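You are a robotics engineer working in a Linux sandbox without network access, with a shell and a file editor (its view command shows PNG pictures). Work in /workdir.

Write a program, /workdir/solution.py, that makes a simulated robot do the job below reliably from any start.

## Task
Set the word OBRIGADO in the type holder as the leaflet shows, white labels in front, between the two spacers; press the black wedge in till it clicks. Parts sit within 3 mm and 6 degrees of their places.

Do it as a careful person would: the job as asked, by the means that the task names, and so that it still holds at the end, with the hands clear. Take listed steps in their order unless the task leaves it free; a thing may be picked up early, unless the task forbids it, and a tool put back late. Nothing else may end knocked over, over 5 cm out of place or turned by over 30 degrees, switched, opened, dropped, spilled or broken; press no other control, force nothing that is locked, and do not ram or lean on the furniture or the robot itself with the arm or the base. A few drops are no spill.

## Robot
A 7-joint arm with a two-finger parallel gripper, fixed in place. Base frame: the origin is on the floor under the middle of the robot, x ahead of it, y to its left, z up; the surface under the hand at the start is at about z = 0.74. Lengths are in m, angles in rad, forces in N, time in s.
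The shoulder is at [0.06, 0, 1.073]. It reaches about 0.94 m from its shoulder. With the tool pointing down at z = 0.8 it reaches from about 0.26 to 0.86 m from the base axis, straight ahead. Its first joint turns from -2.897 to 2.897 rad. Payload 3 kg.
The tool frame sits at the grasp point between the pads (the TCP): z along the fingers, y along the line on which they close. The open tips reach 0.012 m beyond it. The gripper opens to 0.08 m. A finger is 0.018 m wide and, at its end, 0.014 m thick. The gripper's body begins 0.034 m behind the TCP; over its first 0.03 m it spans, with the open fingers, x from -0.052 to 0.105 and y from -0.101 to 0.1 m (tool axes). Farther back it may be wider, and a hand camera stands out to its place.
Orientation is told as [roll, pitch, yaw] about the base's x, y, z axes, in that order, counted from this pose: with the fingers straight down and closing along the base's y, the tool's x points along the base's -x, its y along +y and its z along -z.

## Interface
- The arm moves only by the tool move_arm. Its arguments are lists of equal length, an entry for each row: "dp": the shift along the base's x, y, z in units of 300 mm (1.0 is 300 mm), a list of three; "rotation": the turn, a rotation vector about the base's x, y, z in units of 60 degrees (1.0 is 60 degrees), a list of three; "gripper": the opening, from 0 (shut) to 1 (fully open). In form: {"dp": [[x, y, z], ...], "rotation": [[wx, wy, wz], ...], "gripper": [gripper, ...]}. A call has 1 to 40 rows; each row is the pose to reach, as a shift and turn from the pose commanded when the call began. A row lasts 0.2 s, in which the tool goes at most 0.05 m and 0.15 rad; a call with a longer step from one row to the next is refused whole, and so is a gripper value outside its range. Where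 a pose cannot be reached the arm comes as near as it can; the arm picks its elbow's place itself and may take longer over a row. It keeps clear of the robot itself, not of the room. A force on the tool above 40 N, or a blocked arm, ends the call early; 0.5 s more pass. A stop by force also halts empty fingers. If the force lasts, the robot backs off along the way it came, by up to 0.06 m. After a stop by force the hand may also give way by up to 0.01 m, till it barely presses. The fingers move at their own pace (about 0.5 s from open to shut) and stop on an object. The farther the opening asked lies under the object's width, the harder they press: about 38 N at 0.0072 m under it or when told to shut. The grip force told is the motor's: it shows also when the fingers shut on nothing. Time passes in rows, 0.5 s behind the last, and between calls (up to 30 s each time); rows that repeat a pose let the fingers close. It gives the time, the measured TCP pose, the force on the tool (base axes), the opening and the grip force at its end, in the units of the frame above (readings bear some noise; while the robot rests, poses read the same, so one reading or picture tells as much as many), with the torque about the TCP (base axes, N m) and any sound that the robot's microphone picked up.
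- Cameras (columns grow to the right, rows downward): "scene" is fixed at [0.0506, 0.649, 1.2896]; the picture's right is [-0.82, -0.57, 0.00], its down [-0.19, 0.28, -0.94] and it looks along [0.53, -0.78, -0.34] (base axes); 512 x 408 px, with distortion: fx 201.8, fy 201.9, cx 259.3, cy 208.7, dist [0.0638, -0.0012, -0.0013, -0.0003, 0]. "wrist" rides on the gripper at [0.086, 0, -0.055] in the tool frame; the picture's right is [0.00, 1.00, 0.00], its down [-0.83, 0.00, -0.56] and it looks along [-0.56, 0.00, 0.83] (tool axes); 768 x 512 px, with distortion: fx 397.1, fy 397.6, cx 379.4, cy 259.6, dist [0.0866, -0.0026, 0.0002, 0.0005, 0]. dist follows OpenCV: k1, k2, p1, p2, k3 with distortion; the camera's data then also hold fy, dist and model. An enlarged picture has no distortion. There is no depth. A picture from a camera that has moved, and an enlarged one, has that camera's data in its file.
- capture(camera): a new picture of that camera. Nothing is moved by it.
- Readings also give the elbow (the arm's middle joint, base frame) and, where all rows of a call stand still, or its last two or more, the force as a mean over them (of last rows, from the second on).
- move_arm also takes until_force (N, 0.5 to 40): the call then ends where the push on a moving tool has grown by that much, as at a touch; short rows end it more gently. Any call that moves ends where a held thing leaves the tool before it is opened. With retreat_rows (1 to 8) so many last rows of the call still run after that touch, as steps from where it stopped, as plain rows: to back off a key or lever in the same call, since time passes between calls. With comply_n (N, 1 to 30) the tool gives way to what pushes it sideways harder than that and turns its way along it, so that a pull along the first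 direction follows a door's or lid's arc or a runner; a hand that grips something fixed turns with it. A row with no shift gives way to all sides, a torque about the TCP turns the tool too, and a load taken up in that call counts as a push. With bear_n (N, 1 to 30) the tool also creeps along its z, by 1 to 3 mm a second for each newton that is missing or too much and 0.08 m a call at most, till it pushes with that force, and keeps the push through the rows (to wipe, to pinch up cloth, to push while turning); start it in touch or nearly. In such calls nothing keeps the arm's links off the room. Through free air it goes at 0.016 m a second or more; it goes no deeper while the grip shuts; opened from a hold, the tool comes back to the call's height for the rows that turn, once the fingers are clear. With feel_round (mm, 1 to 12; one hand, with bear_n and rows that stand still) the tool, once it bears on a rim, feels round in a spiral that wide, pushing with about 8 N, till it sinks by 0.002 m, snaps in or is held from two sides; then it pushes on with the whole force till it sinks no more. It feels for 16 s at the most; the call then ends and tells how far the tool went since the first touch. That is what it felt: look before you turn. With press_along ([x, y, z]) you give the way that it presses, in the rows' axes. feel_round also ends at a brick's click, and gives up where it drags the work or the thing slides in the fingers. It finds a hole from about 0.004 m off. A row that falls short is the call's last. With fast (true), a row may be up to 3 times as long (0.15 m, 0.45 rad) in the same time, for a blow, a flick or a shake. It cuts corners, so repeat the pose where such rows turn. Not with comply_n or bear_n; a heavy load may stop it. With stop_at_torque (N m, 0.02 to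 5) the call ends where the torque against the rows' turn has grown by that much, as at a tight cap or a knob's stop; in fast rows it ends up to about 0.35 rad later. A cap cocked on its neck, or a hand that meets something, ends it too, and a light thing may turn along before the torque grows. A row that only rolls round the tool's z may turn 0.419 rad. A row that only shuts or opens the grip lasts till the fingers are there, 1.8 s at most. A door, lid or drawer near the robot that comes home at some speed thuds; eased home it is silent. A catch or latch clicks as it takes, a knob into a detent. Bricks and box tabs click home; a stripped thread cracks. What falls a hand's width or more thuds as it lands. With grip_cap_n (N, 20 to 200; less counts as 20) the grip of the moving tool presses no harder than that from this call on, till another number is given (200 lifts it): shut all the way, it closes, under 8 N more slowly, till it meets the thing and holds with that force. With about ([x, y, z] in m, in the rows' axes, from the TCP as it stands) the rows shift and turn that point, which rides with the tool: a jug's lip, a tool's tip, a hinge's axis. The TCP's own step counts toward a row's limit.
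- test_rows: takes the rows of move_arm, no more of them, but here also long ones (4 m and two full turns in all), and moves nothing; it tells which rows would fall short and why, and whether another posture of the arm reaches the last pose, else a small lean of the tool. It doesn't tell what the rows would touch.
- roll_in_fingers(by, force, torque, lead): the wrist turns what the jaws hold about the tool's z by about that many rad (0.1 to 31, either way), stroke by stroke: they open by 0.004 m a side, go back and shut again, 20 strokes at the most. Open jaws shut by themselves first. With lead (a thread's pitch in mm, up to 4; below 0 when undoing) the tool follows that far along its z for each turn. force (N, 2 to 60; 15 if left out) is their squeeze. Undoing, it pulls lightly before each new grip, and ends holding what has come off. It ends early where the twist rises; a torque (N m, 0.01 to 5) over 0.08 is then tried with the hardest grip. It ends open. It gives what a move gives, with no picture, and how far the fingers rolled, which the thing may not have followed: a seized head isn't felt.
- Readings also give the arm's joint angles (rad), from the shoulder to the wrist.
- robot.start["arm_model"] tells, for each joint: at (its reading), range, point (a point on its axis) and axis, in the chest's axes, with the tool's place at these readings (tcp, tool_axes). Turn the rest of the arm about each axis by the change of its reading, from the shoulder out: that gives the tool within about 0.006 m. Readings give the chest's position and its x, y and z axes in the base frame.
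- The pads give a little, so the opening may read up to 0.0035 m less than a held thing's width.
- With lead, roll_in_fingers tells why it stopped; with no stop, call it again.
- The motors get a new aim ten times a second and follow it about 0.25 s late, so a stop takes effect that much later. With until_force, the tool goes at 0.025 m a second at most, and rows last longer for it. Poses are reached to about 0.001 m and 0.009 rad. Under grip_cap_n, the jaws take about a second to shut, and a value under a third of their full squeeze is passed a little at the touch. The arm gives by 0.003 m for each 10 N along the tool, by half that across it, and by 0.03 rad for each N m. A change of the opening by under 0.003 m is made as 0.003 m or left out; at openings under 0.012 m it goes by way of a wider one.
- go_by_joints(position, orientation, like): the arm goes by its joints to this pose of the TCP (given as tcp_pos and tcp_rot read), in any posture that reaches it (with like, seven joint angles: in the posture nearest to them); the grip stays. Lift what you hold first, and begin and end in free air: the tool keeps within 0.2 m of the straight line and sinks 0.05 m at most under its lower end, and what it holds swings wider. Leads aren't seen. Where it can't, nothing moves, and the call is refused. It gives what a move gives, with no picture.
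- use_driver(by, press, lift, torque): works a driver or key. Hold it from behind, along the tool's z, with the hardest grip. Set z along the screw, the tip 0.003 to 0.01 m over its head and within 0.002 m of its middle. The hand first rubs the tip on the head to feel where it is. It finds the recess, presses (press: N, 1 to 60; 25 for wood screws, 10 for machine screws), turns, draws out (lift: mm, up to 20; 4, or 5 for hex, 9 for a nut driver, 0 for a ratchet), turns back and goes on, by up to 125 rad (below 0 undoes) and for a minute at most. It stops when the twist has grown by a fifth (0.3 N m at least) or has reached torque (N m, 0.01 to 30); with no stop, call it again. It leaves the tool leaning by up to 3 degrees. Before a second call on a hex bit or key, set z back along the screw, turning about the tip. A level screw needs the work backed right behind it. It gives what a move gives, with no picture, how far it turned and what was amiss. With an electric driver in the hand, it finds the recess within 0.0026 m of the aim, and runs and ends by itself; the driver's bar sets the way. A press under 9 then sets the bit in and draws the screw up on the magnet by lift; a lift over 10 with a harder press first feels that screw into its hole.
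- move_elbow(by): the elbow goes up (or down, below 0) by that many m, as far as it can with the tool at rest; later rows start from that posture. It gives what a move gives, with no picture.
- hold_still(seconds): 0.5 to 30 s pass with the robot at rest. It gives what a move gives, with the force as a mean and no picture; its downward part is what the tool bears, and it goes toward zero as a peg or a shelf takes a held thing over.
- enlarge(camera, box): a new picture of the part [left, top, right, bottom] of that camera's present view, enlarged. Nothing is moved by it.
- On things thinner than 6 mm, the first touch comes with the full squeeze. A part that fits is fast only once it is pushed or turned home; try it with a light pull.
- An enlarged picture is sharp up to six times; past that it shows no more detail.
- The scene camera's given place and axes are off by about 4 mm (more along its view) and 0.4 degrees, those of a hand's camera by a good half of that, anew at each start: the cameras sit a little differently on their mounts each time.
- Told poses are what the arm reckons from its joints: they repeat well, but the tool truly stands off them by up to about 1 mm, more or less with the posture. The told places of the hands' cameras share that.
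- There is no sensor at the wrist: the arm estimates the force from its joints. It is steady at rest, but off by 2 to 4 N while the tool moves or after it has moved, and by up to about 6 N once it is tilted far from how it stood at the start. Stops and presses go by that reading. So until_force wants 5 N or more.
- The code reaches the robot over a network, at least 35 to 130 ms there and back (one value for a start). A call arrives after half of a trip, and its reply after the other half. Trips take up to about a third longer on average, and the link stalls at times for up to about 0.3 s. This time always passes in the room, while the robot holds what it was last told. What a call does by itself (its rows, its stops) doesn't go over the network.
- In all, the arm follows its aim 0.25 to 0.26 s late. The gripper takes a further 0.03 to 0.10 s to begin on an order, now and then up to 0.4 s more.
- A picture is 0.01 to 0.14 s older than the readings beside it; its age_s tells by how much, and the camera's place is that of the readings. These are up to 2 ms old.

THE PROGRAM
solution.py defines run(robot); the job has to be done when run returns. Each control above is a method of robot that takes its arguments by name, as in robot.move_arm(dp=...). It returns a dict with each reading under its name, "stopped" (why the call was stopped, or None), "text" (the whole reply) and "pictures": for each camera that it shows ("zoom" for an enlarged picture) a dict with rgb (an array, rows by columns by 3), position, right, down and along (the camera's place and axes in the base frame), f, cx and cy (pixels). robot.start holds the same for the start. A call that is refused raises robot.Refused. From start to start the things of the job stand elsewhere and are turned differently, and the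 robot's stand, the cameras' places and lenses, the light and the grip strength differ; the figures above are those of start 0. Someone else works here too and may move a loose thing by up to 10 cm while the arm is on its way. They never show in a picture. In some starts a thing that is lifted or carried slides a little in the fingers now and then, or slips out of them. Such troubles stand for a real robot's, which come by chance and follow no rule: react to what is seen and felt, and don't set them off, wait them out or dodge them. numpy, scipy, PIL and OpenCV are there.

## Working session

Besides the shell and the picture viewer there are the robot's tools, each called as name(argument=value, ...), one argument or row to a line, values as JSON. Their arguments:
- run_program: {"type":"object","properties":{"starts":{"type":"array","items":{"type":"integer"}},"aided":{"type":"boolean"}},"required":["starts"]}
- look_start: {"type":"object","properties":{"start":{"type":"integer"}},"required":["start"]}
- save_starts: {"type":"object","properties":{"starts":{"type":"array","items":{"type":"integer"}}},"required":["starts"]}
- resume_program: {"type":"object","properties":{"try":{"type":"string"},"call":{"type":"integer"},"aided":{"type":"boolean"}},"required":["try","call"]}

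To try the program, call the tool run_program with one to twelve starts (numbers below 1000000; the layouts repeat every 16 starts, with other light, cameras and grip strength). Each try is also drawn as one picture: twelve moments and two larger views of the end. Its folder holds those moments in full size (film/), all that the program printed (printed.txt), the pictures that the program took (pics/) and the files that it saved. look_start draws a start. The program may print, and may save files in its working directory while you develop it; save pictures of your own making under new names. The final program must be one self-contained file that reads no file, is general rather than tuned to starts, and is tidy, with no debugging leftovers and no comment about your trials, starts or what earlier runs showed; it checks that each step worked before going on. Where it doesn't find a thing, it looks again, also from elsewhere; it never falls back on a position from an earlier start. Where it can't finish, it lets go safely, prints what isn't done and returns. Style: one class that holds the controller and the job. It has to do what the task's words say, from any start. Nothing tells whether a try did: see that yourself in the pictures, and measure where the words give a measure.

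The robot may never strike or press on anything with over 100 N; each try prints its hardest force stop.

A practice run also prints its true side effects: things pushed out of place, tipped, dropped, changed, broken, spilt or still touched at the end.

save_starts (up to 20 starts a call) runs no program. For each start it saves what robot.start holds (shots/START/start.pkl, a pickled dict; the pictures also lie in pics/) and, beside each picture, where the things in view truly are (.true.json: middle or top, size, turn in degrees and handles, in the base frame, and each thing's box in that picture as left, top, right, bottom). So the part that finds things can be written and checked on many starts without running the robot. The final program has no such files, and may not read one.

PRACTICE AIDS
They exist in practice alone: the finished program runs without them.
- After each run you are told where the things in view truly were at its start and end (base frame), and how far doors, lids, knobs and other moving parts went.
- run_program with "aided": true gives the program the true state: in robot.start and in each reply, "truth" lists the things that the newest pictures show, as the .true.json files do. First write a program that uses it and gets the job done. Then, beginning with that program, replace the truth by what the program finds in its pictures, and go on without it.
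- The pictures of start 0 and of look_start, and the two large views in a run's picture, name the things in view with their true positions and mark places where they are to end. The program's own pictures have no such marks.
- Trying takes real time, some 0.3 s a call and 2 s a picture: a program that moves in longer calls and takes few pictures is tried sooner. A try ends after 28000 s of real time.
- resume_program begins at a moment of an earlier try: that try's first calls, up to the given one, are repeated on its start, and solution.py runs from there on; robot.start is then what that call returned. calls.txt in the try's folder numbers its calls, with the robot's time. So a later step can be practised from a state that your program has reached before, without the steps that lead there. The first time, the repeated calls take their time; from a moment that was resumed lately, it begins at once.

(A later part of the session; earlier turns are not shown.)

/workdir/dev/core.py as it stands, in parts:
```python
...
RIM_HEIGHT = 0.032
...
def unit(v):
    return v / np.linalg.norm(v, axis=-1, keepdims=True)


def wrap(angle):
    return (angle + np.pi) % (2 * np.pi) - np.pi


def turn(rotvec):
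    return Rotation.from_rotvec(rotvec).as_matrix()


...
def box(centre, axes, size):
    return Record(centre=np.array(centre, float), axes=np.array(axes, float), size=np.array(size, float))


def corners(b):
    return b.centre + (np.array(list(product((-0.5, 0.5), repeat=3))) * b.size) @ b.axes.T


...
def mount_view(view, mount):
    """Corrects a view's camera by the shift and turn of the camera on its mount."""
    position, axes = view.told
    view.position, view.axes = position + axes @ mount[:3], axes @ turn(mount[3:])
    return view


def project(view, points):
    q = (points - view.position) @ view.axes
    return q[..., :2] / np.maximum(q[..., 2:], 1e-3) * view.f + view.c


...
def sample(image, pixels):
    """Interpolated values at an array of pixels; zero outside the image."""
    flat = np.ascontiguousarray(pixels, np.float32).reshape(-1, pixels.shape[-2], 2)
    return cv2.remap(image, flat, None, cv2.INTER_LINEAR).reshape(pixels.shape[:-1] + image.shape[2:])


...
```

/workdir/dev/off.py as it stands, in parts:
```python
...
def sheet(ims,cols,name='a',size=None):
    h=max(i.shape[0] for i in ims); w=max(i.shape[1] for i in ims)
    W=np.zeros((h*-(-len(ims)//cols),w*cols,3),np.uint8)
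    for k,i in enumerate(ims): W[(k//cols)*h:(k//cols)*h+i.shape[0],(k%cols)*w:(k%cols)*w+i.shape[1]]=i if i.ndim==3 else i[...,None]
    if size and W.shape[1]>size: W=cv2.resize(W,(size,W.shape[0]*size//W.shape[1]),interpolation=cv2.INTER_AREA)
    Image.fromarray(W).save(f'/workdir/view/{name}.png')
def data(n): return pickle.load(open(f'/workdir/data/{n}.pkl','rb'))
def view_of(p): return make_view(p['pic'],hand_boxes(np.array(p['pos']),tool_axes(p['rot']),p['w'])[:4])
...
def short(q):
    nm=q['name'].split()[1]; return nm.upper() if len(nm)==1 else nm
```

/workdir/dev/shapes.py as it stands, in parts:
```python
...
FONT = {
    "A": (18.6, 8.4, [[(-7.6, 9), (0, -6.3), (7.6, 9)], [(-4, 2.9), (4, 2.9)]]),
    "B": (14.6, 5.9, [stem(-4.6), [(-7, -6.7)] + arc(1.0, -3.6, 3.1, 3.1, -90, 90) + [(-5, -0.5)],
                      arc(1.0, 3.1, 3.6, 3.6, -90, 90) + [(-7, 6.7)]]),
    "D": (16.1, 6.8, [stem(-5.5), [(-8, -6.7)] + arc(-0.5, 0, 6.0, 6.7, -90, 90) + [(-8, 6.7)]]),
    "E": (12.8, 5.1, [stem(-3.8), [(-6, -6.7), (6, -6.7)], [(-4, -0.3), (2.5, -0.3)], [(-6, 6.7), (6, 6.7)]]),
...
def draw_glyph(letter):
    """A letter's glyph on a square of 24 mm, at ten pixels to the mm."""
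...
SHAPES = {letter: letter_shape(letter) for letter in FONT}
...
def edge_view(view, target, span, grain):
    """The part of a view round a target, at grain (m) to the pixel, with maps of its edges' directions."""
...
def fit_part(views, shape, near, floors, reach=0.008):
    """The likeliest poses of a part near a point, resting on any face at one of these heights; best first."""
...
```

```bash
cd /workdir && cat > /tmp/t1.py <<'E'
exec(open('/workdir/dev/off.py').read())
exec(open('/workdir/dev/shapes.py').read())
for n in range(16):
    D=data(n); R={}
    for p in D['pics']:
        if p['tag']!='survey': continue
        v=mount_view(view_of(p),D['mount'])
        R.setdefault('med',[]).append(np.median(v.rgb[v.valid>0],axis=0))
        for q in D['things']:
            nm=short(q); c=np.array(q['centre']); c[2]=q['foot_top_z'][1]
            if q['name'].startswith('letter'): k='glyph'
            elif q['name'] in('type spacer','type wedge'): k=nm
            elif 'rack' in q['name']: k=q['name'][:4]; c[2]=.748
            else: continue
            g=np.linspace(-.004,.004,9)*(1.6 if k=='glyph' else 1)
            px=project(v,c+np.array([(x,y,0) for x in g for y in g]))[None]
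            if sample(v.valid,px).min()==0: continue
            s=sample(v.rgb,px)[0]
            if k=='glyph': s=s[np.argsort(-s[:,1])[:12]]
            R.setdefault(k,[]).append(np.median(s,axis=0))
    o=''
    for k in('glyph','ligh','spacer','wedge'):
        if k not in R: continue
        a=np.array(R[k]); f=lambda x:'%.2f-%.2f'%(x.min(),x.max())
        if k=='wedge': o+=' W max '+f(a.max(1))
        else: o+=f' |{k[:2]} r {f(a[:,0])} g/r {f(a[:,1]/a[:,0])} b/r {f(a[:,2]/a[:,0])}'
    print(n,o)
E
python /tmp/t1.py
```

```text
0  |gl r 0.49-0.84 g/r 0.83-0.91 b/r 0.46-0.70 |li r 0.32-0.48 g/r 0.70-0.84 b/r 0.34-0.48 |sp r 0.51-0.72 g/r 1.04-1.06 b/r 1.13-1.16 W max 0.03-0.07
1  |gl r 0.55-1.00 g/r 0.80-0.89 b/r 0.37-0.66 |li r 0.33-0.61 g/r 0.62-0.80 b/r 0.15-0.44 |sp r 0.63-0.92 g/r 1.00-1.04 b/r 1.02-1.09 W max 0.04-0.20
2  |gl r 0.54-0.87 g/r 0.82-0.93 b/r 0.38-0.74 |li r 0.42-0.55 g/r 0.67-0.74 b/r 0.25-0.47 |sp r 0.64-0.77 g/r 1.03-1.07 b/r 1.02-1.11 W max 0.02-0.07
3  |gl r 0.64-0.96 g/r 0.82-0.94 b/r 0.40-0.75 |li r 0.40-0.63 g/r 0.66-0.75 b/r 0.21-0.50 |sp r 0.67-0.90 g/r 1.03-1.08 b/r 1.02-1.13 W max 0.04-0.13
4  |gl r 0.52-0.99 g/r 0.76-0.84 b/r 0.32-0.55 |li r 0.32-0.60 g/r 0.59-0.65 b/r 0.12-0.36 |sp r 0.66-0.91 g/r 0.96-0.97 b/r 0.93-0.97 W max 0.02-0.11
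5  |gl r 0.56-0.92 g/r 0.79-0.88 b/r 0.40-0.65 |li r 0.33-0.55 g/r 0.61-0.69 b/r 0.15-0.42 |sp r 0.71-0.90 g/r 0.98-1.03 b/r 1.00-1.09 W max 0.01-0.13
6  |gl r 0.78-1.00 g/r 0.82-0.94 b/r 0.43-0.78 |li r 0.50-0.70 g/r 0.65-0.81 b/r 0.22-0.45 |sp r 0.76-0.98 g/r 1.00-1.04 b/r 0.98-1.05 W max 0.08-0.34
7  |gl r 0.56-1.00 g/r 0.82-0.93 b/r 0.38-0.71 |li r 0.41-0.64 g/r 0.68-0.72 b/r 0.22-0.44 |sp r 0.74-0.91 g/r 1.04-1.07 b/r 1.06-1.10 W max 0.02-0.08
8  |gl r 0.54-0.96 g/r 0.81-0.88 b/r 0.37-0.60 |li r 0.50-0.56 g/r 0.68-0.80 b/r 0.34-0.38 |sp r 0.66-0.89 g/r 1.01-1.04 b/r 1.01-1.07 W max 0.04-0.05
9  |gl r 0.42-0.86 g/r 0.76-0.86 b/r 0.33-0.66 |li r 0.33-0.51 g/r 0.58-0.67 b/r 0.15-0.43 |sp r 0.60-0.80 g/r 0.95-0.98 b/r 0.95-1.00 W max 0.10-0.22
10  |gl r 0.39-1.00 g/r 0.70-0.95 b/r 0.36-0.65 |li r 0.43-0.62 g/r 0.64-0.70 b/r 0.21-0.41 |sp r 0.84-1.00 g/r 1.00-1.03 b/r 1.00-1.05 W max 0.04-0.20
11  |gl r 0.68-0.99 g/r 0.81-0.93 b/r 0.43-0.77 |li r 0.35-0.60 g/r 0.66-0.70 b/r 0.19-0.45 |sp r 0.61-0.88 g/r 0.99-1.00 b/r 0.97-1.01 W max 0.01-0.05
12  |gl r 0.66-0.92 g/r 0.88-0.98 b/r 0.47-0.81 |li r 0.40-0.59 g/r 0.73-0.78 b/r 0.27-0.52 |sp r 0.72-0.92 g/r 1.08-1.09 b/r 1.08-1.12 W max 0.03-0.10
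13  |gl r 0.56-0.94 g/r 0.82-0.90 b/r 0.39-0.64 |li r 0.32-0.53 g/r 0.65-0.72 b/r 0.15-0.42 |sp r 0.52-0.89 g/r 1.02-1.05 b/r 1.00-1.07 W max 0.01-0.09
14  |gl r 0.46-0.87 g/r 0.81-0.87 b/r 0.31-0.53 |li r 0.48-0.54 g/r 0.68-0.69 b/r 0.28-0.34 |sp r 0.52-0.92 g/r 1.01-1.05 b/r 0.97-1.07 W max 0.01-0.01
15  |gl r 0.61-0.94 g/r 0.79-0.89 b/r 0.41-0.69 |li r 0.47-0.57 g/r 0.65-0.79 b/r 0.31-0.42 |sp r 0.68-0.89 g/r 0.99-1.01 b/r 1.01-1.06 W max 0.04-0.25
```

```bash
cd /workdir && cat > dev/survey.py <<'E'

CELL = 0.0015
BENCH = np.stack(np.meshgrid(np.arange(-0.42, 0.42, CELL), np.arange(-0.30, 0.36, CELL), [0.0]), -1)[:, :, 0]


def mosaic(views, points):
    """The mean colour of the views at a grid of points, and where any of them sees it."""
    pixels = [project(view, points) for view in views]
    seen = [sample(view.valid, p).astype(np.float32)[..., None] for view, p in zip(views, pixels)]
    return sum(sample(view.rgb, p) * s for view, p, s in zip(views, pixels, seen)) / (sum(seen) + 1e-6), sum(seen)[..., 0] > 0


def likeness(rgb, kind):
    """How much a colour is like the black of the wedge, the steel of a spacer or the brass of a letter."""
    red, green, blue = np.moveaxis(rgb, -1, 0)
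    if kind == "wedge":
        return np.clip(1 - red / 0.25, 0, 1)
    if kind == "spacer":
        return np.clip(blue - 1.5 * np.abs(red - blue), 0, 1)
    return 3 * np.clip(green - blue - 0.6 * np.abs(red - green), 0, 1)


def blobs(value, allowed, count):
    """The cells of the strongest spots of a part's size in a map."""
    mask = allowed.astype(np.float32)
    inner, outer = (cv2.GaussianBlur(value * mask, (0, 0), s / CELL) / (cv2.GaussianBlur(mask, (0, 0), s / CELL) + 1e-3) for s in (0.006, 0.014))
    response = (inner - outer) * mask
    peaks = np.argwhere((response == cv2.dilate(response, np.ones((13, 13)))) & (response > 0.02))
    order=np.argsort(-response[tuple(peaks.T)])[:count]
    return tuple(peaks[order].T), response[tuple(peaks[order].T)]


def glyph_bank():
    """Every glyph at every turn: its letter, its yaw, where its body's top is, and its pattern there."""
    entries = []
    for letter, degrees in product(FONT, range(0, 360, 5)):
        body = (np.abs(np.arange(-120, 121))[:, None] < 95) & (np.abs(np.arange(-120, 121)) < 5 * FONT[letter][0] - 5)
        warp = cv2.getRotationMatrix2D((120, 120), -degrees, 1)
        glyph, inside = (cv2.resize(cv2.warpAffine(np.float32(image), warp, (241, 241)), (24, 24), interpolation=cv2.INTER_AREA).ravel()
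                         for image in (draw_glyph(letter), body))
        pattern = (glyph - glyph @ inside / inside.sum())
        entries.append((letter, np.radians(degrees), inside, pattern * inside / np.sqrt(pattern ** 2 @ inside)))
    return [np.array(column) for column in zip(*entries)]


GLYPH_BANK = glyph_bank()


def read_glyph(views, near, height):
    """The upright letter whose glyph, at this height, fits best near a point: (match, letter, middle, yaw)."""
    letters, yaws, insides, patterns = GLYPH_BANK
    steps = np.arange(-21.5, 22) / 1000
    grid = np.r_[near[:2], height] + np.stack(np.meshgrid(steps, steps, [0.0]), -1)[:, :, 0]
    views = [view for view in views if sample(view.valid, project(view, grid[8:-8, 8:-8])).all()]
    views = sorted(views, key=lambda view: unit(near - view.position)[2])[:2]
    if not views:
        return 0, None, near, 0
    patches = np.lib.stride_tricks.sliding_window_view(mosaic(views, grid)[0][..., 1], (24, 24)).reshape(-1, 576).T
    spread = insides @ patches ** 2 - (insides @ patches) ** 2 / insides.sum(1, keepdims=True)
    match = patterns @ patches / np.sqrt(np.maximum(spread, 0) + 0.05)
    entry, place = np.unravel_index(np.argmax(match), match.shape)
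    return match[entry, place], letters[entry], grid[11:-12, 11:-12].reshape(-1, 3)[place] + (0.0005, 0.0005, 0), yaws[entry], match.reshape(11,-1).max(1)
E
cat > /tmp/t1.py <<'E'
exec(open('/workdir/dev/off.py').read())
exec(open('/workdir/dev/shapes.py').read())
exec(open('/workdir/dev/survey.py').read())
import time
cal=pickle.load(open('/tmp/cal.pkl','rb'))
ims=[]
for n in range(16):
    D=data(n)
    if n==10: s=cal[10]; D['mount'],D['centre'],D['yaw']=s[:6],s[6:9],s[9]
    V=[mount_view(view_of(p),D['mount']) for p in D['pics'] if p['tag']=='survey']
    A=turn(D['yaw']*Z); t=time.time()
    pts=D['centre']+(BENCH+[0,0,0.02-RIM_HEIGHT])@A.T
    rgb,seen=mosaic(V,pts)
    lf=[q for q in D['things'] if 'leaflet' in q['name'] and 'type' in q['name']][0]
    foot=((np.array(lf['centre'])-D['centre'])@A)[1]-0.096
    ok=seen&(BENCH[...,1]<foot-0.005)&(BENCH[...,0]>-0.3)
    im=(rgb*255).astype(np.uint8).copy(); im[~ok]//=2
    line=f'{n}'
    for kind,col in(('wedge',(0,255,0)),('spacer',(0,255,255)),('letter',(255,0,255))):
        cells,resp=blobs(likeness(rgb,kind),ok,30 if kind=='letter' else 8)
        P=pts[cells]
        for r,c in zip(*cells): cv2.circle(im,(int(c),int(r)),9,col,1)
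        T=[q for q in D['things'] if q['name'].startswith('type '+kind) or (kind=='letter' and q['name'].startswith('letter'))]
        d=np.array([np.linalg.norm((P-q['centre'])[:,:2],axis=1) for q in T])
        true=d.argmin(1); false=[k for k in range(len(P)) if k not in true]
        line+=f' |{kind} n{len(T)} rank {true.max()} err {1000*d.min(1).max():.0f} resp {resp[true].min():.2f} false {resp[false].max() if false else 0:.2f}'
        if kind=='letter':
            G=[read_glyph(V,p,0.771) for p in P]
            good=[G[k][1]==short(q) for k,q in zip(true,T)]
            line+=f' ok {sum(good)} ncc {min(G[k][0] for k in true):.2f} gap {min(np.diff(np.sort(G[k][4]))[-1] for k in true):.2f} false {max([G[k][0] for k in false if min(np.linalg.norm((G[k][2]-q["centre"])[:2]) for q in T)>0.004]+[0]):.2f}'
            line+=f' pos {max(1000*np.linalg.norm((G[k][2]-q["centre"])[:2]) for k,q in zip(true,T)):.1f} yaw {max(abs(np.degrees(wrap(2*(G[k][3]-np.radians(q["yaw"])))))/2 for k,q in zip(true,T)):.0f}'
    print(line,round(time.time()-t,1)); ims.append(im[::-1])
sheet(ims[:9],3,'a')
E
python /tmp/t1.py
```

```text
0 |wedge n1 rank 0 err 1 resp 0.37 false 0.23 |spacer n2 rank 2 err 1 resp 0.23 false 0.24 |letter n12 rank 11 err 9 resp 0.07 false 0.02 ok 12 ncc 0.81 gap 0.08 false 0.57 pos 2.2 yaw 7 0.2
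1 |wedge n1 rank 0 err 3 resp 0.36 false 0.22 |spacer n2 rank 1 err 2 resp 0.33 false 0.27 |letter n12 rank 11 err 7 resp 0.08 false 0.05 ok 12 ncc 0.84 gap 0.08 false 0.62 pos 2.1 yaw 3 0.3
2 |wedge n1 rank 0 err 3 resp 0.42 false 0.21 |spacer n2 rank 2 err 3 resp 0.31 false 0.35 |letter n12 rank 14 err 7 resp 0.05 false 0.07 ok 12 ncc 0.87 gap 0.08 false 0.75 pos 3.4 yaw 6 0.2
3 |wedge n1 rank 0 err 2 resp 0.35 false 0.22 |spacer n2 rank 1 err 3 resp 0.33 false 0.32 |letter n12 rank 11 err 9 resp 0.08 false 0.07 ok 12 ncc 0.84 gap 0.08 false 0.64 pos 2.9 yaw 4 0.2
4 |wedge n1 rank 0 err 5 resp 0.39 false 0.22 |spacer n2 rank 1 err 1 resp 0.32 false 0.19 |letter n12 rank 11 err 7 resp 0.08 false 0.04 ok 11 ncc 0.72 gap 0.01 false 0.62 pos 9.5 yaw 89 0.2
5 |wedge n1 rank 0 err 3 resp 0.36 false 0.24 |spacer n2 rank 1 err 2 resp 0.36 false 0.24 |letter n12 rank 11 err 9 resp 0.07 false 0.03 ok 12 ncc 0.78 gap 0.09 false 0.66 pos 1.5 yaw 3 0.2
6 |wedge n1 rank 0 err 9 resp 0.19 false 0.14 |spacer n2 rank 1 err 1 resp 0.37 false 0.20 |letter n12 rank 13 err 7 resp 0.07 false 0.09 ok 12 ncc 0.87 gap 0.11 false 0.72 pos 2.0 yaw 2 0.3
7 |wedge n1 rank 0 err 2 resp 0.44 false 0.20 |spacer n2 rank 1 err 2 resp 0.36 false 0.25 |letter n12 rank 11 err 9 resp 0.07 false 0.06 ok 12 ncc 0.86 gap 0.07 false 0.68 pos 2.4 yaw 4 0.2
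8 |wedge n1 rank 0 err 2 resp 0.44 false 0.24 |spacer n2 rank 1 err 3 resp 0.34 false 0.32 |letter n12 rank 11 err 7 resp 0.08 false 0.05 ok 12 ncc 0.84 gap 0.07 false 0.62 pos 2.8 yaw 5 0.3
9 |wedge n1 rank 0 err 4 resp 0.31 false 0.21 |spacer n2 rank 1 err 1 resp 0.31 false 0.15 |letter n12 rank 11 err 9 resp 0.07 false 0.02 ok 12 ncc 0.87 gap 0.09 false 0.55 pos 1.8 yaw 4 0.2Traceback (most recent call last):
  File "/tmp/t1.py", line 9, in <module>
    if n==10: s=cal[10]; D['mount'],D['centre'],D['yaw']=s[:6],s[6:9],s[9]
                ~~~^^^^
KeyError: 10
```

View /workdir/view/a.png

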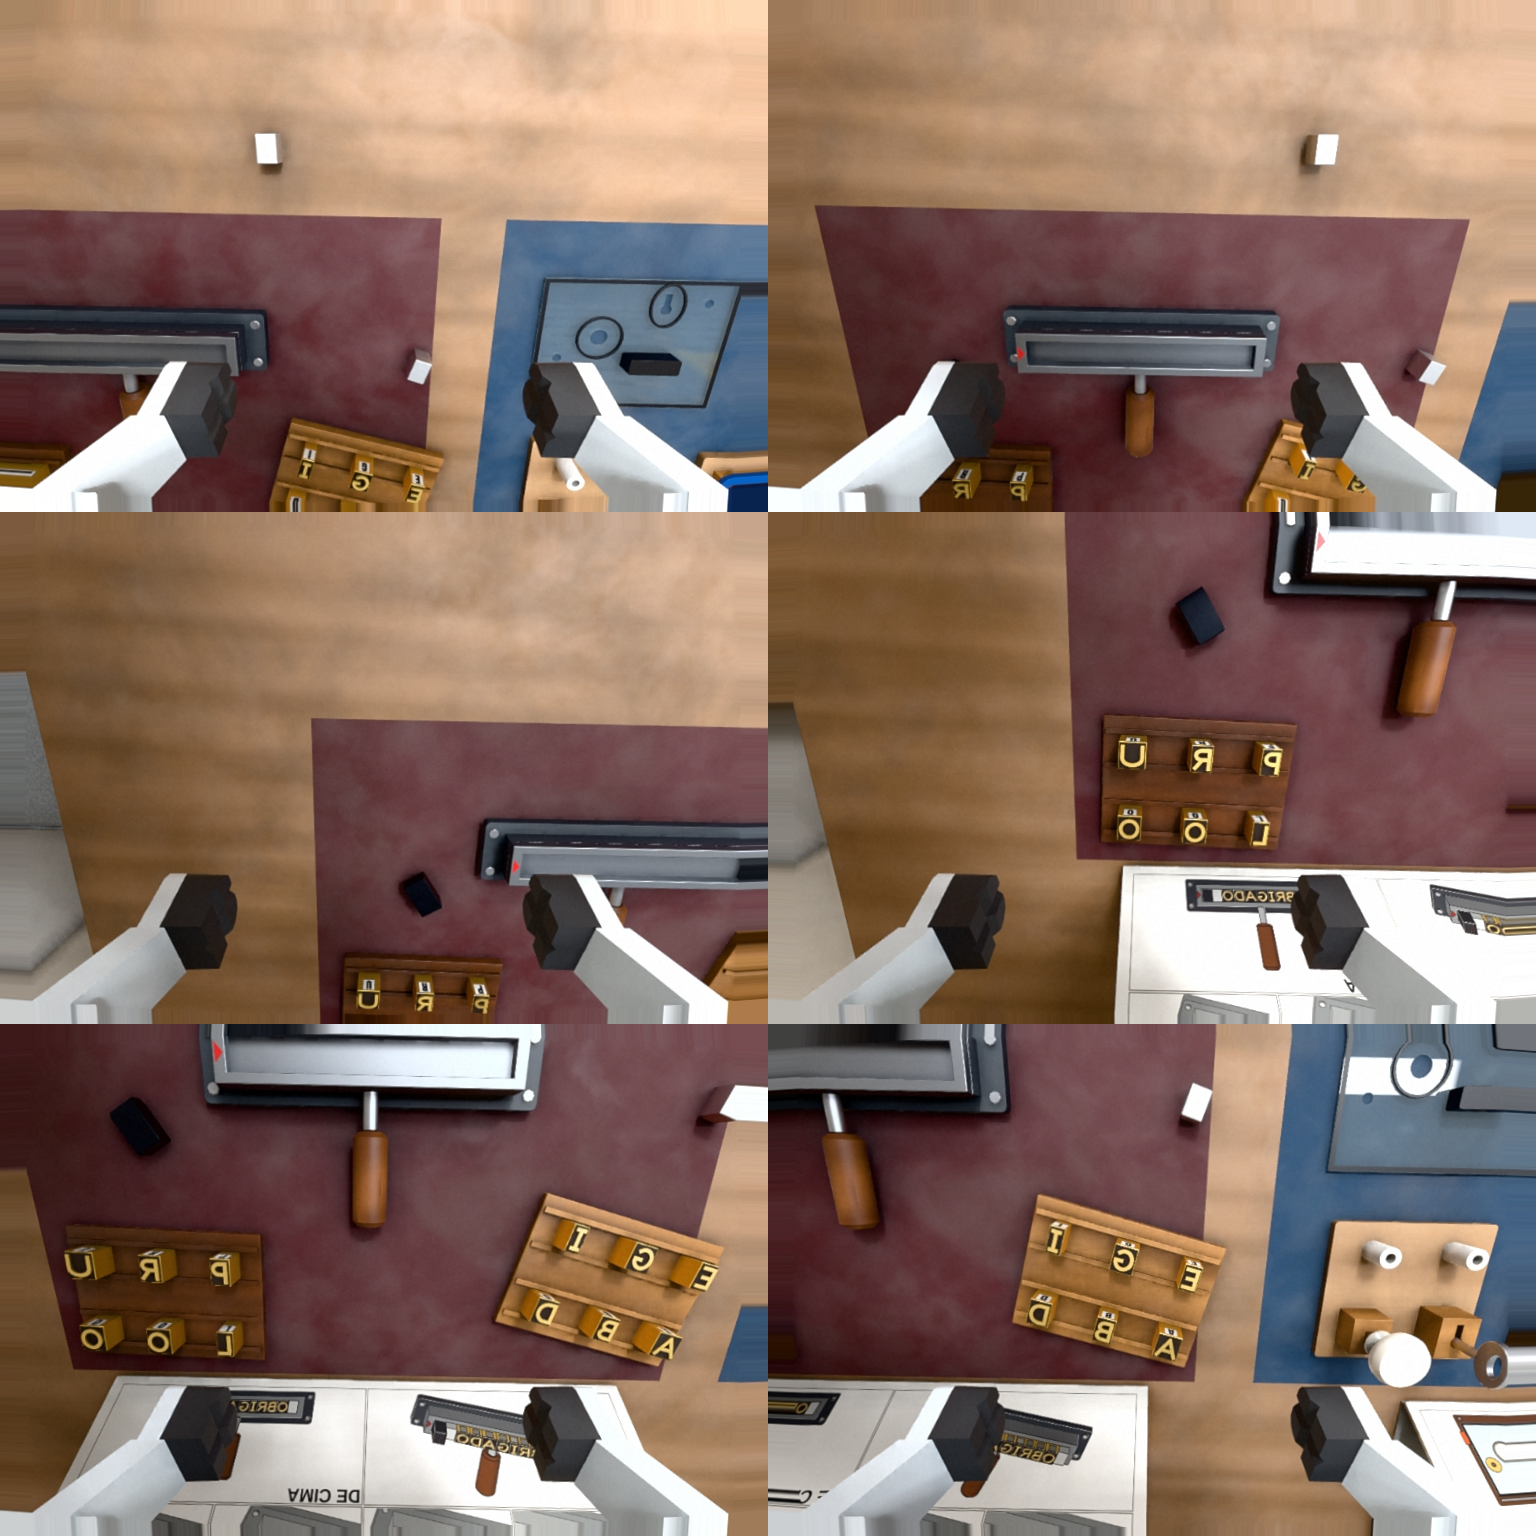

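```bash
cd /workdir && python - <<'E'
import pickle,numpy as np
D=pickle.load(open('data/10.pkl','rb'))
D['mount']=np.array([-0.6393,1.3815,-4.9137,-5.0136,2.0335,2.3967])/1000; D['centre']=np.array([0.5927,0.1015,0.7712]); D['yaw']=np.radians(270.14)
pickle.dump(D,open('data/10.pkl','wb'))
E
sed -i '/if n==10/d; /^cal=/d; s/ims\[:9\]/[ims[k] for k in (2,4,6,10,11,12,13,14,15)]/' /tmp/t1.py; python /tmp/t1.py | tail -6
```

```text
10 |wedge n1 rank 0 err 2 resp 0.40 false 0.18 |spacer n2 rank 1 err 4 resp 0.40 false 0.28 |letter n12 rank 11 err 8 resp 0.09 false 0.05 ok 12 ncc 0.85 gap 0.08 false 0.66 pos 3.3 yaw 5 0.3
11 |wedge n1 rank 0 err 1 resp 0.42 false 0.19 |spacer n2 rank 1 err 1 resp 0.33 false 0.26 |letter n12 rank 12 err 9 resp 0.05 false 0.05 ok 12 ncc 0.84 gap 0.07 false 0.63 pos 1.6 yaw 4 0.3
12 |wedge n1 rank 0 err 2 resp 0.45 false 0.21 |spacer n2 rank 1 err 1 resp 0.33 false 0.31 |letter n12 rank 11 err 11 resp 0.08 false 0.07 ok 12 ncc 0.86 gap 0.08 false 0.66 pos 2.5 yaw 3 0.3
13 |wedge n1 rank 0 err 1 resp 0.46 false 0.23 |spacer n2 rank 1 err 1 resp 0.31 false 0.30 |letter n12 rank 11 err 9 resp 0.07 false 0.07 ok 12 ncc 0.85 gap 0.08 false 0.72 pos 2.8 yaw 87 0.3
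14 |wedge n1 rank 0 err 2 resp 0.47 false 0.22 |spacer n2 rank 1 err 1 resp 0.33 false 0.23 |letter n12 rank 13 err 8 resp 0.07 false 0.08 ok 12 ncc 0.85 gap 0.09 false 0.64 pos 1.8 yaw 5 0.3
15 |wedge n1 rank 0 err 6 resp 0.32 false 0.19 |spacer n2 rank 1 err 2 resp 0.35 false 0.24 |letter n12 rank 11 err 8 resp 0.07 false 0.04 ok 12 ncc 0.85 gap 0.06 false 0.59 pos 1.6 yaw 5 0.2
```

View /workdir/view/a.png

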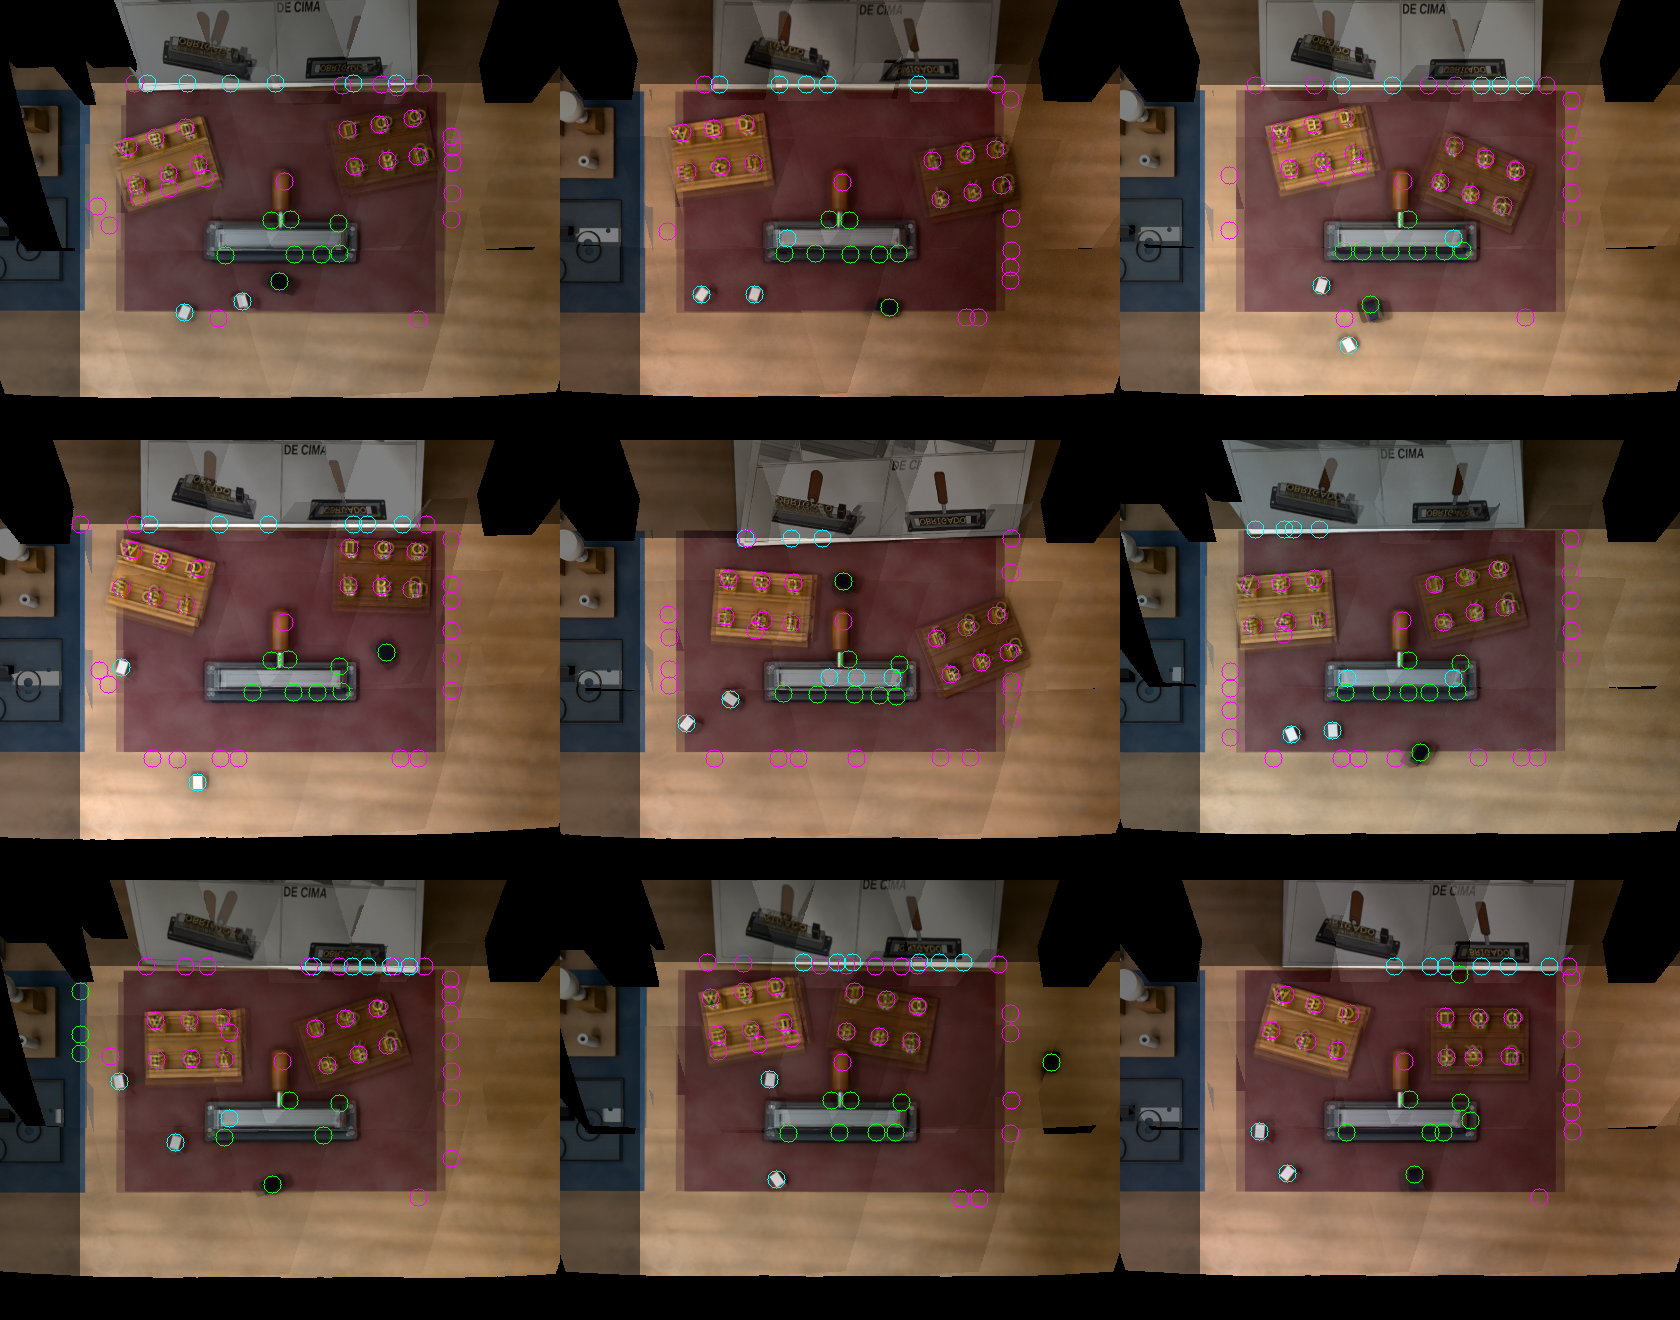

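```bash
cd /workdir && python - <<'E'
s=open('dev/survey.py').read()
a=s.index("def blobs"); b=s.index("def glyph_bank")
s=s[:a]+'''def blobs(value, allowed, count):
    """The cells of the strongest round spots of a part's size in a map."""
    mask, width = allowed.astype(np.float32), 0.008 / CELL
    smooth = cv2.GaussianBlur(value * mask, (0, 0), width) / (cv2.GaussianBlur(mask, (0, 0), width) + 1e-3)
    xx, xy, yy = (cv2.Sobel(smooth, cv2.CV_32F, *d, scale=width ** 2 / 4) for d in ((2, 0), (1, 1), (0, 2)))
    response = (-(xx + yy) / 2 - np.hypot((xx - yy) / 2, xy)) * mask
    peaks = np.argwhere((response == cv2.dilate(response, np.ones((13, 13)))) & (response > 0.008))
    order=np.argsort(-response[tuple(peaks.T)])[:count]
    return tuple(peaks[order].T), response[tuple(peaks[order].T)]


'''+s[b:]
a=s.index("def read_glyph")
s=s[:a]+'''def read_glyph(view, near, height):
    """The upright letter whose glyph, at this height, fits best near a point."""
    letters, yaws, insides, patterns = GLYPH_BANK
    steps = np.arange(-22.5, 23) / 1000
    grid = np.r_[near[:2], height] + np.stack(np.meshgrid(steps, steps, [0.0]), -1)[:, :, 0]
    green = sample(cv2.blur(view.rgb[..., 1], (3, 3)) if view.f[0] > 1000 else view.rgb[..., 1], project(view, grid)) * sample(view.valid, project(view, grid))
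    patches = np.lib.stride_tricks.sliding_window_view(green, (24, 24)).reshape(-1, 576).T
    spread = insides @ patches ** 2 - (insides @ patches) ** 2 / insides.sum(1, keepdims=True)
    match = patterns @ patches / np.sqrt(np.maximum(spread, 0) + 0.05)
    entry, place = np.unravel_index(np.argmax(match), match.shape)
    return Record(match=match[entry, place], name=letters[entry], yaw=yaws[entry], gap=np.diff(np.sort(match.reshape(11,-1).max(1)))[-1],
                  top=grid[11:-12, 11:-12].reshape(-1, 3)[place] + (0.0005, 0.0005, 0))


def steepest(views, point, count):
    """The views that show a point with its surroundings, those most from above first."""
    room = corners(box(point, np.eye(3), [0.03, 0.03, 0.02]))[None]
    clear = [view for view in views if sample(view.valid, project(view, room)).all()]
    return sorted(clear, key=lambda view: unit(point - view.position)[2])[:count]
'''
open('dev/survey.py','w').write(s)
E
cat > /tmp/t1.py <<'E'
exec(open('/workdir/dev/off.py').read())
exec(open('/workdir/dev/shapes.py').read())
exec(open('/workdir/dev/survey.py').read())
import time
for n in range(16):
    D=data(n)
    V=[mount_view(view_of(p),D['mount']) for p in D['pics'] if p['tag']=='survey']
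    A=turn(D['yaw']*Z); t=time.time()
    pts=D['centre']+(BENCH+[0,0,0.022-RIM_HEIGHT])@A.T
    rgb,seen=mosaic(V,pts)
    lf=[q for q in D['things'] if 'leaflet' in q['name'] and 'type' in q['name']][0]
    foot=((np.array(lf['centre'])-D['centre'])@A)[1]-0.096
    ok=seen&(BENCH[...,1]<foot-0.015)
    line=f'{n}'
    for kind in('wedge','spacer','letter'):
        cells,resp=blobs(likeness(rgb,kind),ok,30 if kind=='letter' else 5)
        P=pts[cells]
        T=[q for q in D['things'] if q['name'].startswith('type '+kind) or (kind=='letter' and q['name'].startswith('letter'))]
        d=np.array([np.linalg.norm((P-q['centre'])[:,:2],axis=1) for q in T])
        true=d.argmin(1); false=[k for k in range(len(P)) if k not in true]
        line+=f' |{kind[0]} rk {true.max()} e {1000*d.min(1).max():.0f} r {resp[true].min():.3f}/{resp[false].max() if false else 0:.3f}'
        if kind=='letter':
            G=[max([read_glyph(v,p,0.771) for v in steepest(V,p,3)]+[Record(match=0,name='',gap=0,top=p,yaw=0)],key=lambda g:g.match) for p in P]
            good=[G[k].name==short(q) for k,q in zip(true,T)]
            line+=f' n{len(P)} ok {sum(good)} ncc {min(G[k].match for k in true):.2f}/{max([G[k].match for k in false if min(np.linalg.norm((G[k].top-q["centre"])[:2]) for q in T)>0.004]+[0]):.2f} gap {min(G[k].gap for k in true):.2f}'
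            line+=f' pos {max(1000*np.linalg.norm((G[k].top-q["centre"])[:2]) for k,q in zip(true,T)):.1f}'
        else:
            Q=np.array([fit_part([edge_view(v,p,0.08,0.0005) for v in steepest(V,p,3)],SHAPES[kind],p,(0.74,),0.01)[0].quality if steepest(V,p,3) else 0 for p in P])
            line+=f' q {Q[true].min():.2f}/{Q[false].max() if false else 0:.2f}'
    print(line,round(time.time()-t,1))
E
python /tmp/t1.py
```

```text
0 |w rk 0 e 2 r 0.173/0.139 q 0.06/0.01 |s rk 1 e 1 r 0.127/0.118 q 0.18/0.00 |l rk 12 e 10 r 0.029/0.053 n17 ok 12 ncc 0.87/0.68 gap 0.08 pos 2.2 2.0
1 |w rk 0 e 4 r 0.173/0.138 q 0.16/0.00 |s rk 1 e 2 r 0.181/0.167 q 0.14/0.00 |l rk 11 e 8 r 0.040/0.033 n23 ok 12 ncc 0.90/0.66 gap 0.12 pos 3.1 1.4
2 |w rk 0 e 5 r 0.197/0.109 q 0.06/0.00 |s rk 1 e 3 r 0.181/0.050 q 0.15/0.01 |l rk 15 e 10 r 0.026/0.038 n30 ok 12 ncc 0.87/0.70 gap 0.08 pos 3.3 1.8
3 |w rk 1 e 6 r 0.129/0.137 q 0.06/0.00 |s rk 1 e 3 r 0.202/0.151 q 0.15/0.07 |l rk 13 e 10 r 0.035/0.045 n25 ok 12 ncc 0.89/0.72 gap 0.12 pos 3.1 1.6
4 |w rk 1 e 8 r 0.143/0.146 q 0.05/0.00 |s rk 1 e 2 r 0.185/0.169 q 0.16/0.01 |l rk 11 e 6 r 0.044/0.031 n25 ok 12 ncc 0.88/0.66 gap 0.10 pos 2.7 1.4
5 |w rk 0 e 4 r 0.160/0.148 q 0.17/0.00 |s rk 1 e 1 r 0.213/0.159 q 0.23/0.00 |l rk 11 e 9 r 0.037/0.028 n22 ok 12 ncc 0.88/0.70 gap 0.11 pos 2.3 1.6
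6 |w rk 1 e 9 r 0.105/0.133 q 0.20/0.05 |s rk 1 e 1 r 0.204/0.166 q 0.19/0.00 |l rk 13 e 9 r 0.035/0.041 n27 ok 12 ncc 0.89/0.70 gap 0.13 pos 1.8 1.6
7 |w rk 0 e 2 r 0.180/0.100 q 0.18/0.03 |s rk 1 e 4 r 0.202/0.066 q 0.16/0.02 |l rk 13 e 9 r 0.034/0.057 n28 ok 12 ncc 0.90/0.68 gap 0.08 pos 2.6 1.6
8 |w rk 0 e 2 r 0.184/0.145 q 0.26/0.01 |s rk 1 e 1 r 0.189/0.176 q 0.09/0.00 |l rk 11 e 9 r 0.041/0.036 n24 ok 12 ncc 0.84/0.67 gap 0.10 pos 3.1 1.8
9 |w rk 0 e 6 r 0.135/0.123 q 0.19/0.01 |s rk 1 e 2 r 0.181/0.060 q 0.22/0.03 |l rk 11 e 8 r 0.035/0.015 n16 ok 12 ncc 0.88/0.66 gap 0.08 pos 1.6 1.9
10 |w rk 0 e 4 r 0.186/0.165 q 0.18/0.05 |s rk 1 e 2 r 0.226/0.178 q 0.22/0.09 |l rk 11 e 10 r 0.052/0.040 n27 ok 12 ncc 0.88/0.72 gap 0.11 pos 3.8 2.0
11 |w rk 0 e 1 r 0.190/0.157 q 0.10/0.02 |s rk 1 e 2 r 0.194/0.164 q 0.14/0.01 |l rk 15 e 10 r 0.024/0.047 n28 ok 12 ncc 0.88/0.69 gap 0.09 pos 1.7 1.6
12 |w rk 0 e 3 r 0.191/0.128 q 0.11/0.00 |s rk 1 e 2 r 0.187/0.112 q 0.15/0.02 |l rk 13 e 11 r 0.045/0.051 n28 ok 12 ncc 0.86/0.71 gap 0.08 pos 3.4 1.2
13 |w rk 0 e 3 r 0.203/0.134 q 0.04/0.03 |s rk 1 e 1 r 0.166/0.105 q 0.13/0.00 |l rk 14 e 8 r 0.034/0.040 n25 ok 12 ncc 0.89/0.70 gap 0.11 pos 2.5 1.6
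14 |w rk 0 e 7 r 0.198/0.173 q 0.27/0.02 |s rk 1 e 3 r 0.197/0.159 q 0.23/0.00 |l rk 11 e 7 r 0.043/0.042 n23 ok 12 ncc 0.88/0.70 gap 0.09 pos 2.1 1.5
15 |w rk 0 e 6 r 0.177/0.117 q 0.20/0.01 |s rk 1 e 2 r 0.184/0.155 q 0.25/0.01 |l rk 11 e 9 r 0.038/0.033 n24 ok 12 ncc 0.89/0.68 gap 0.08 pos 2.1 1.5
```

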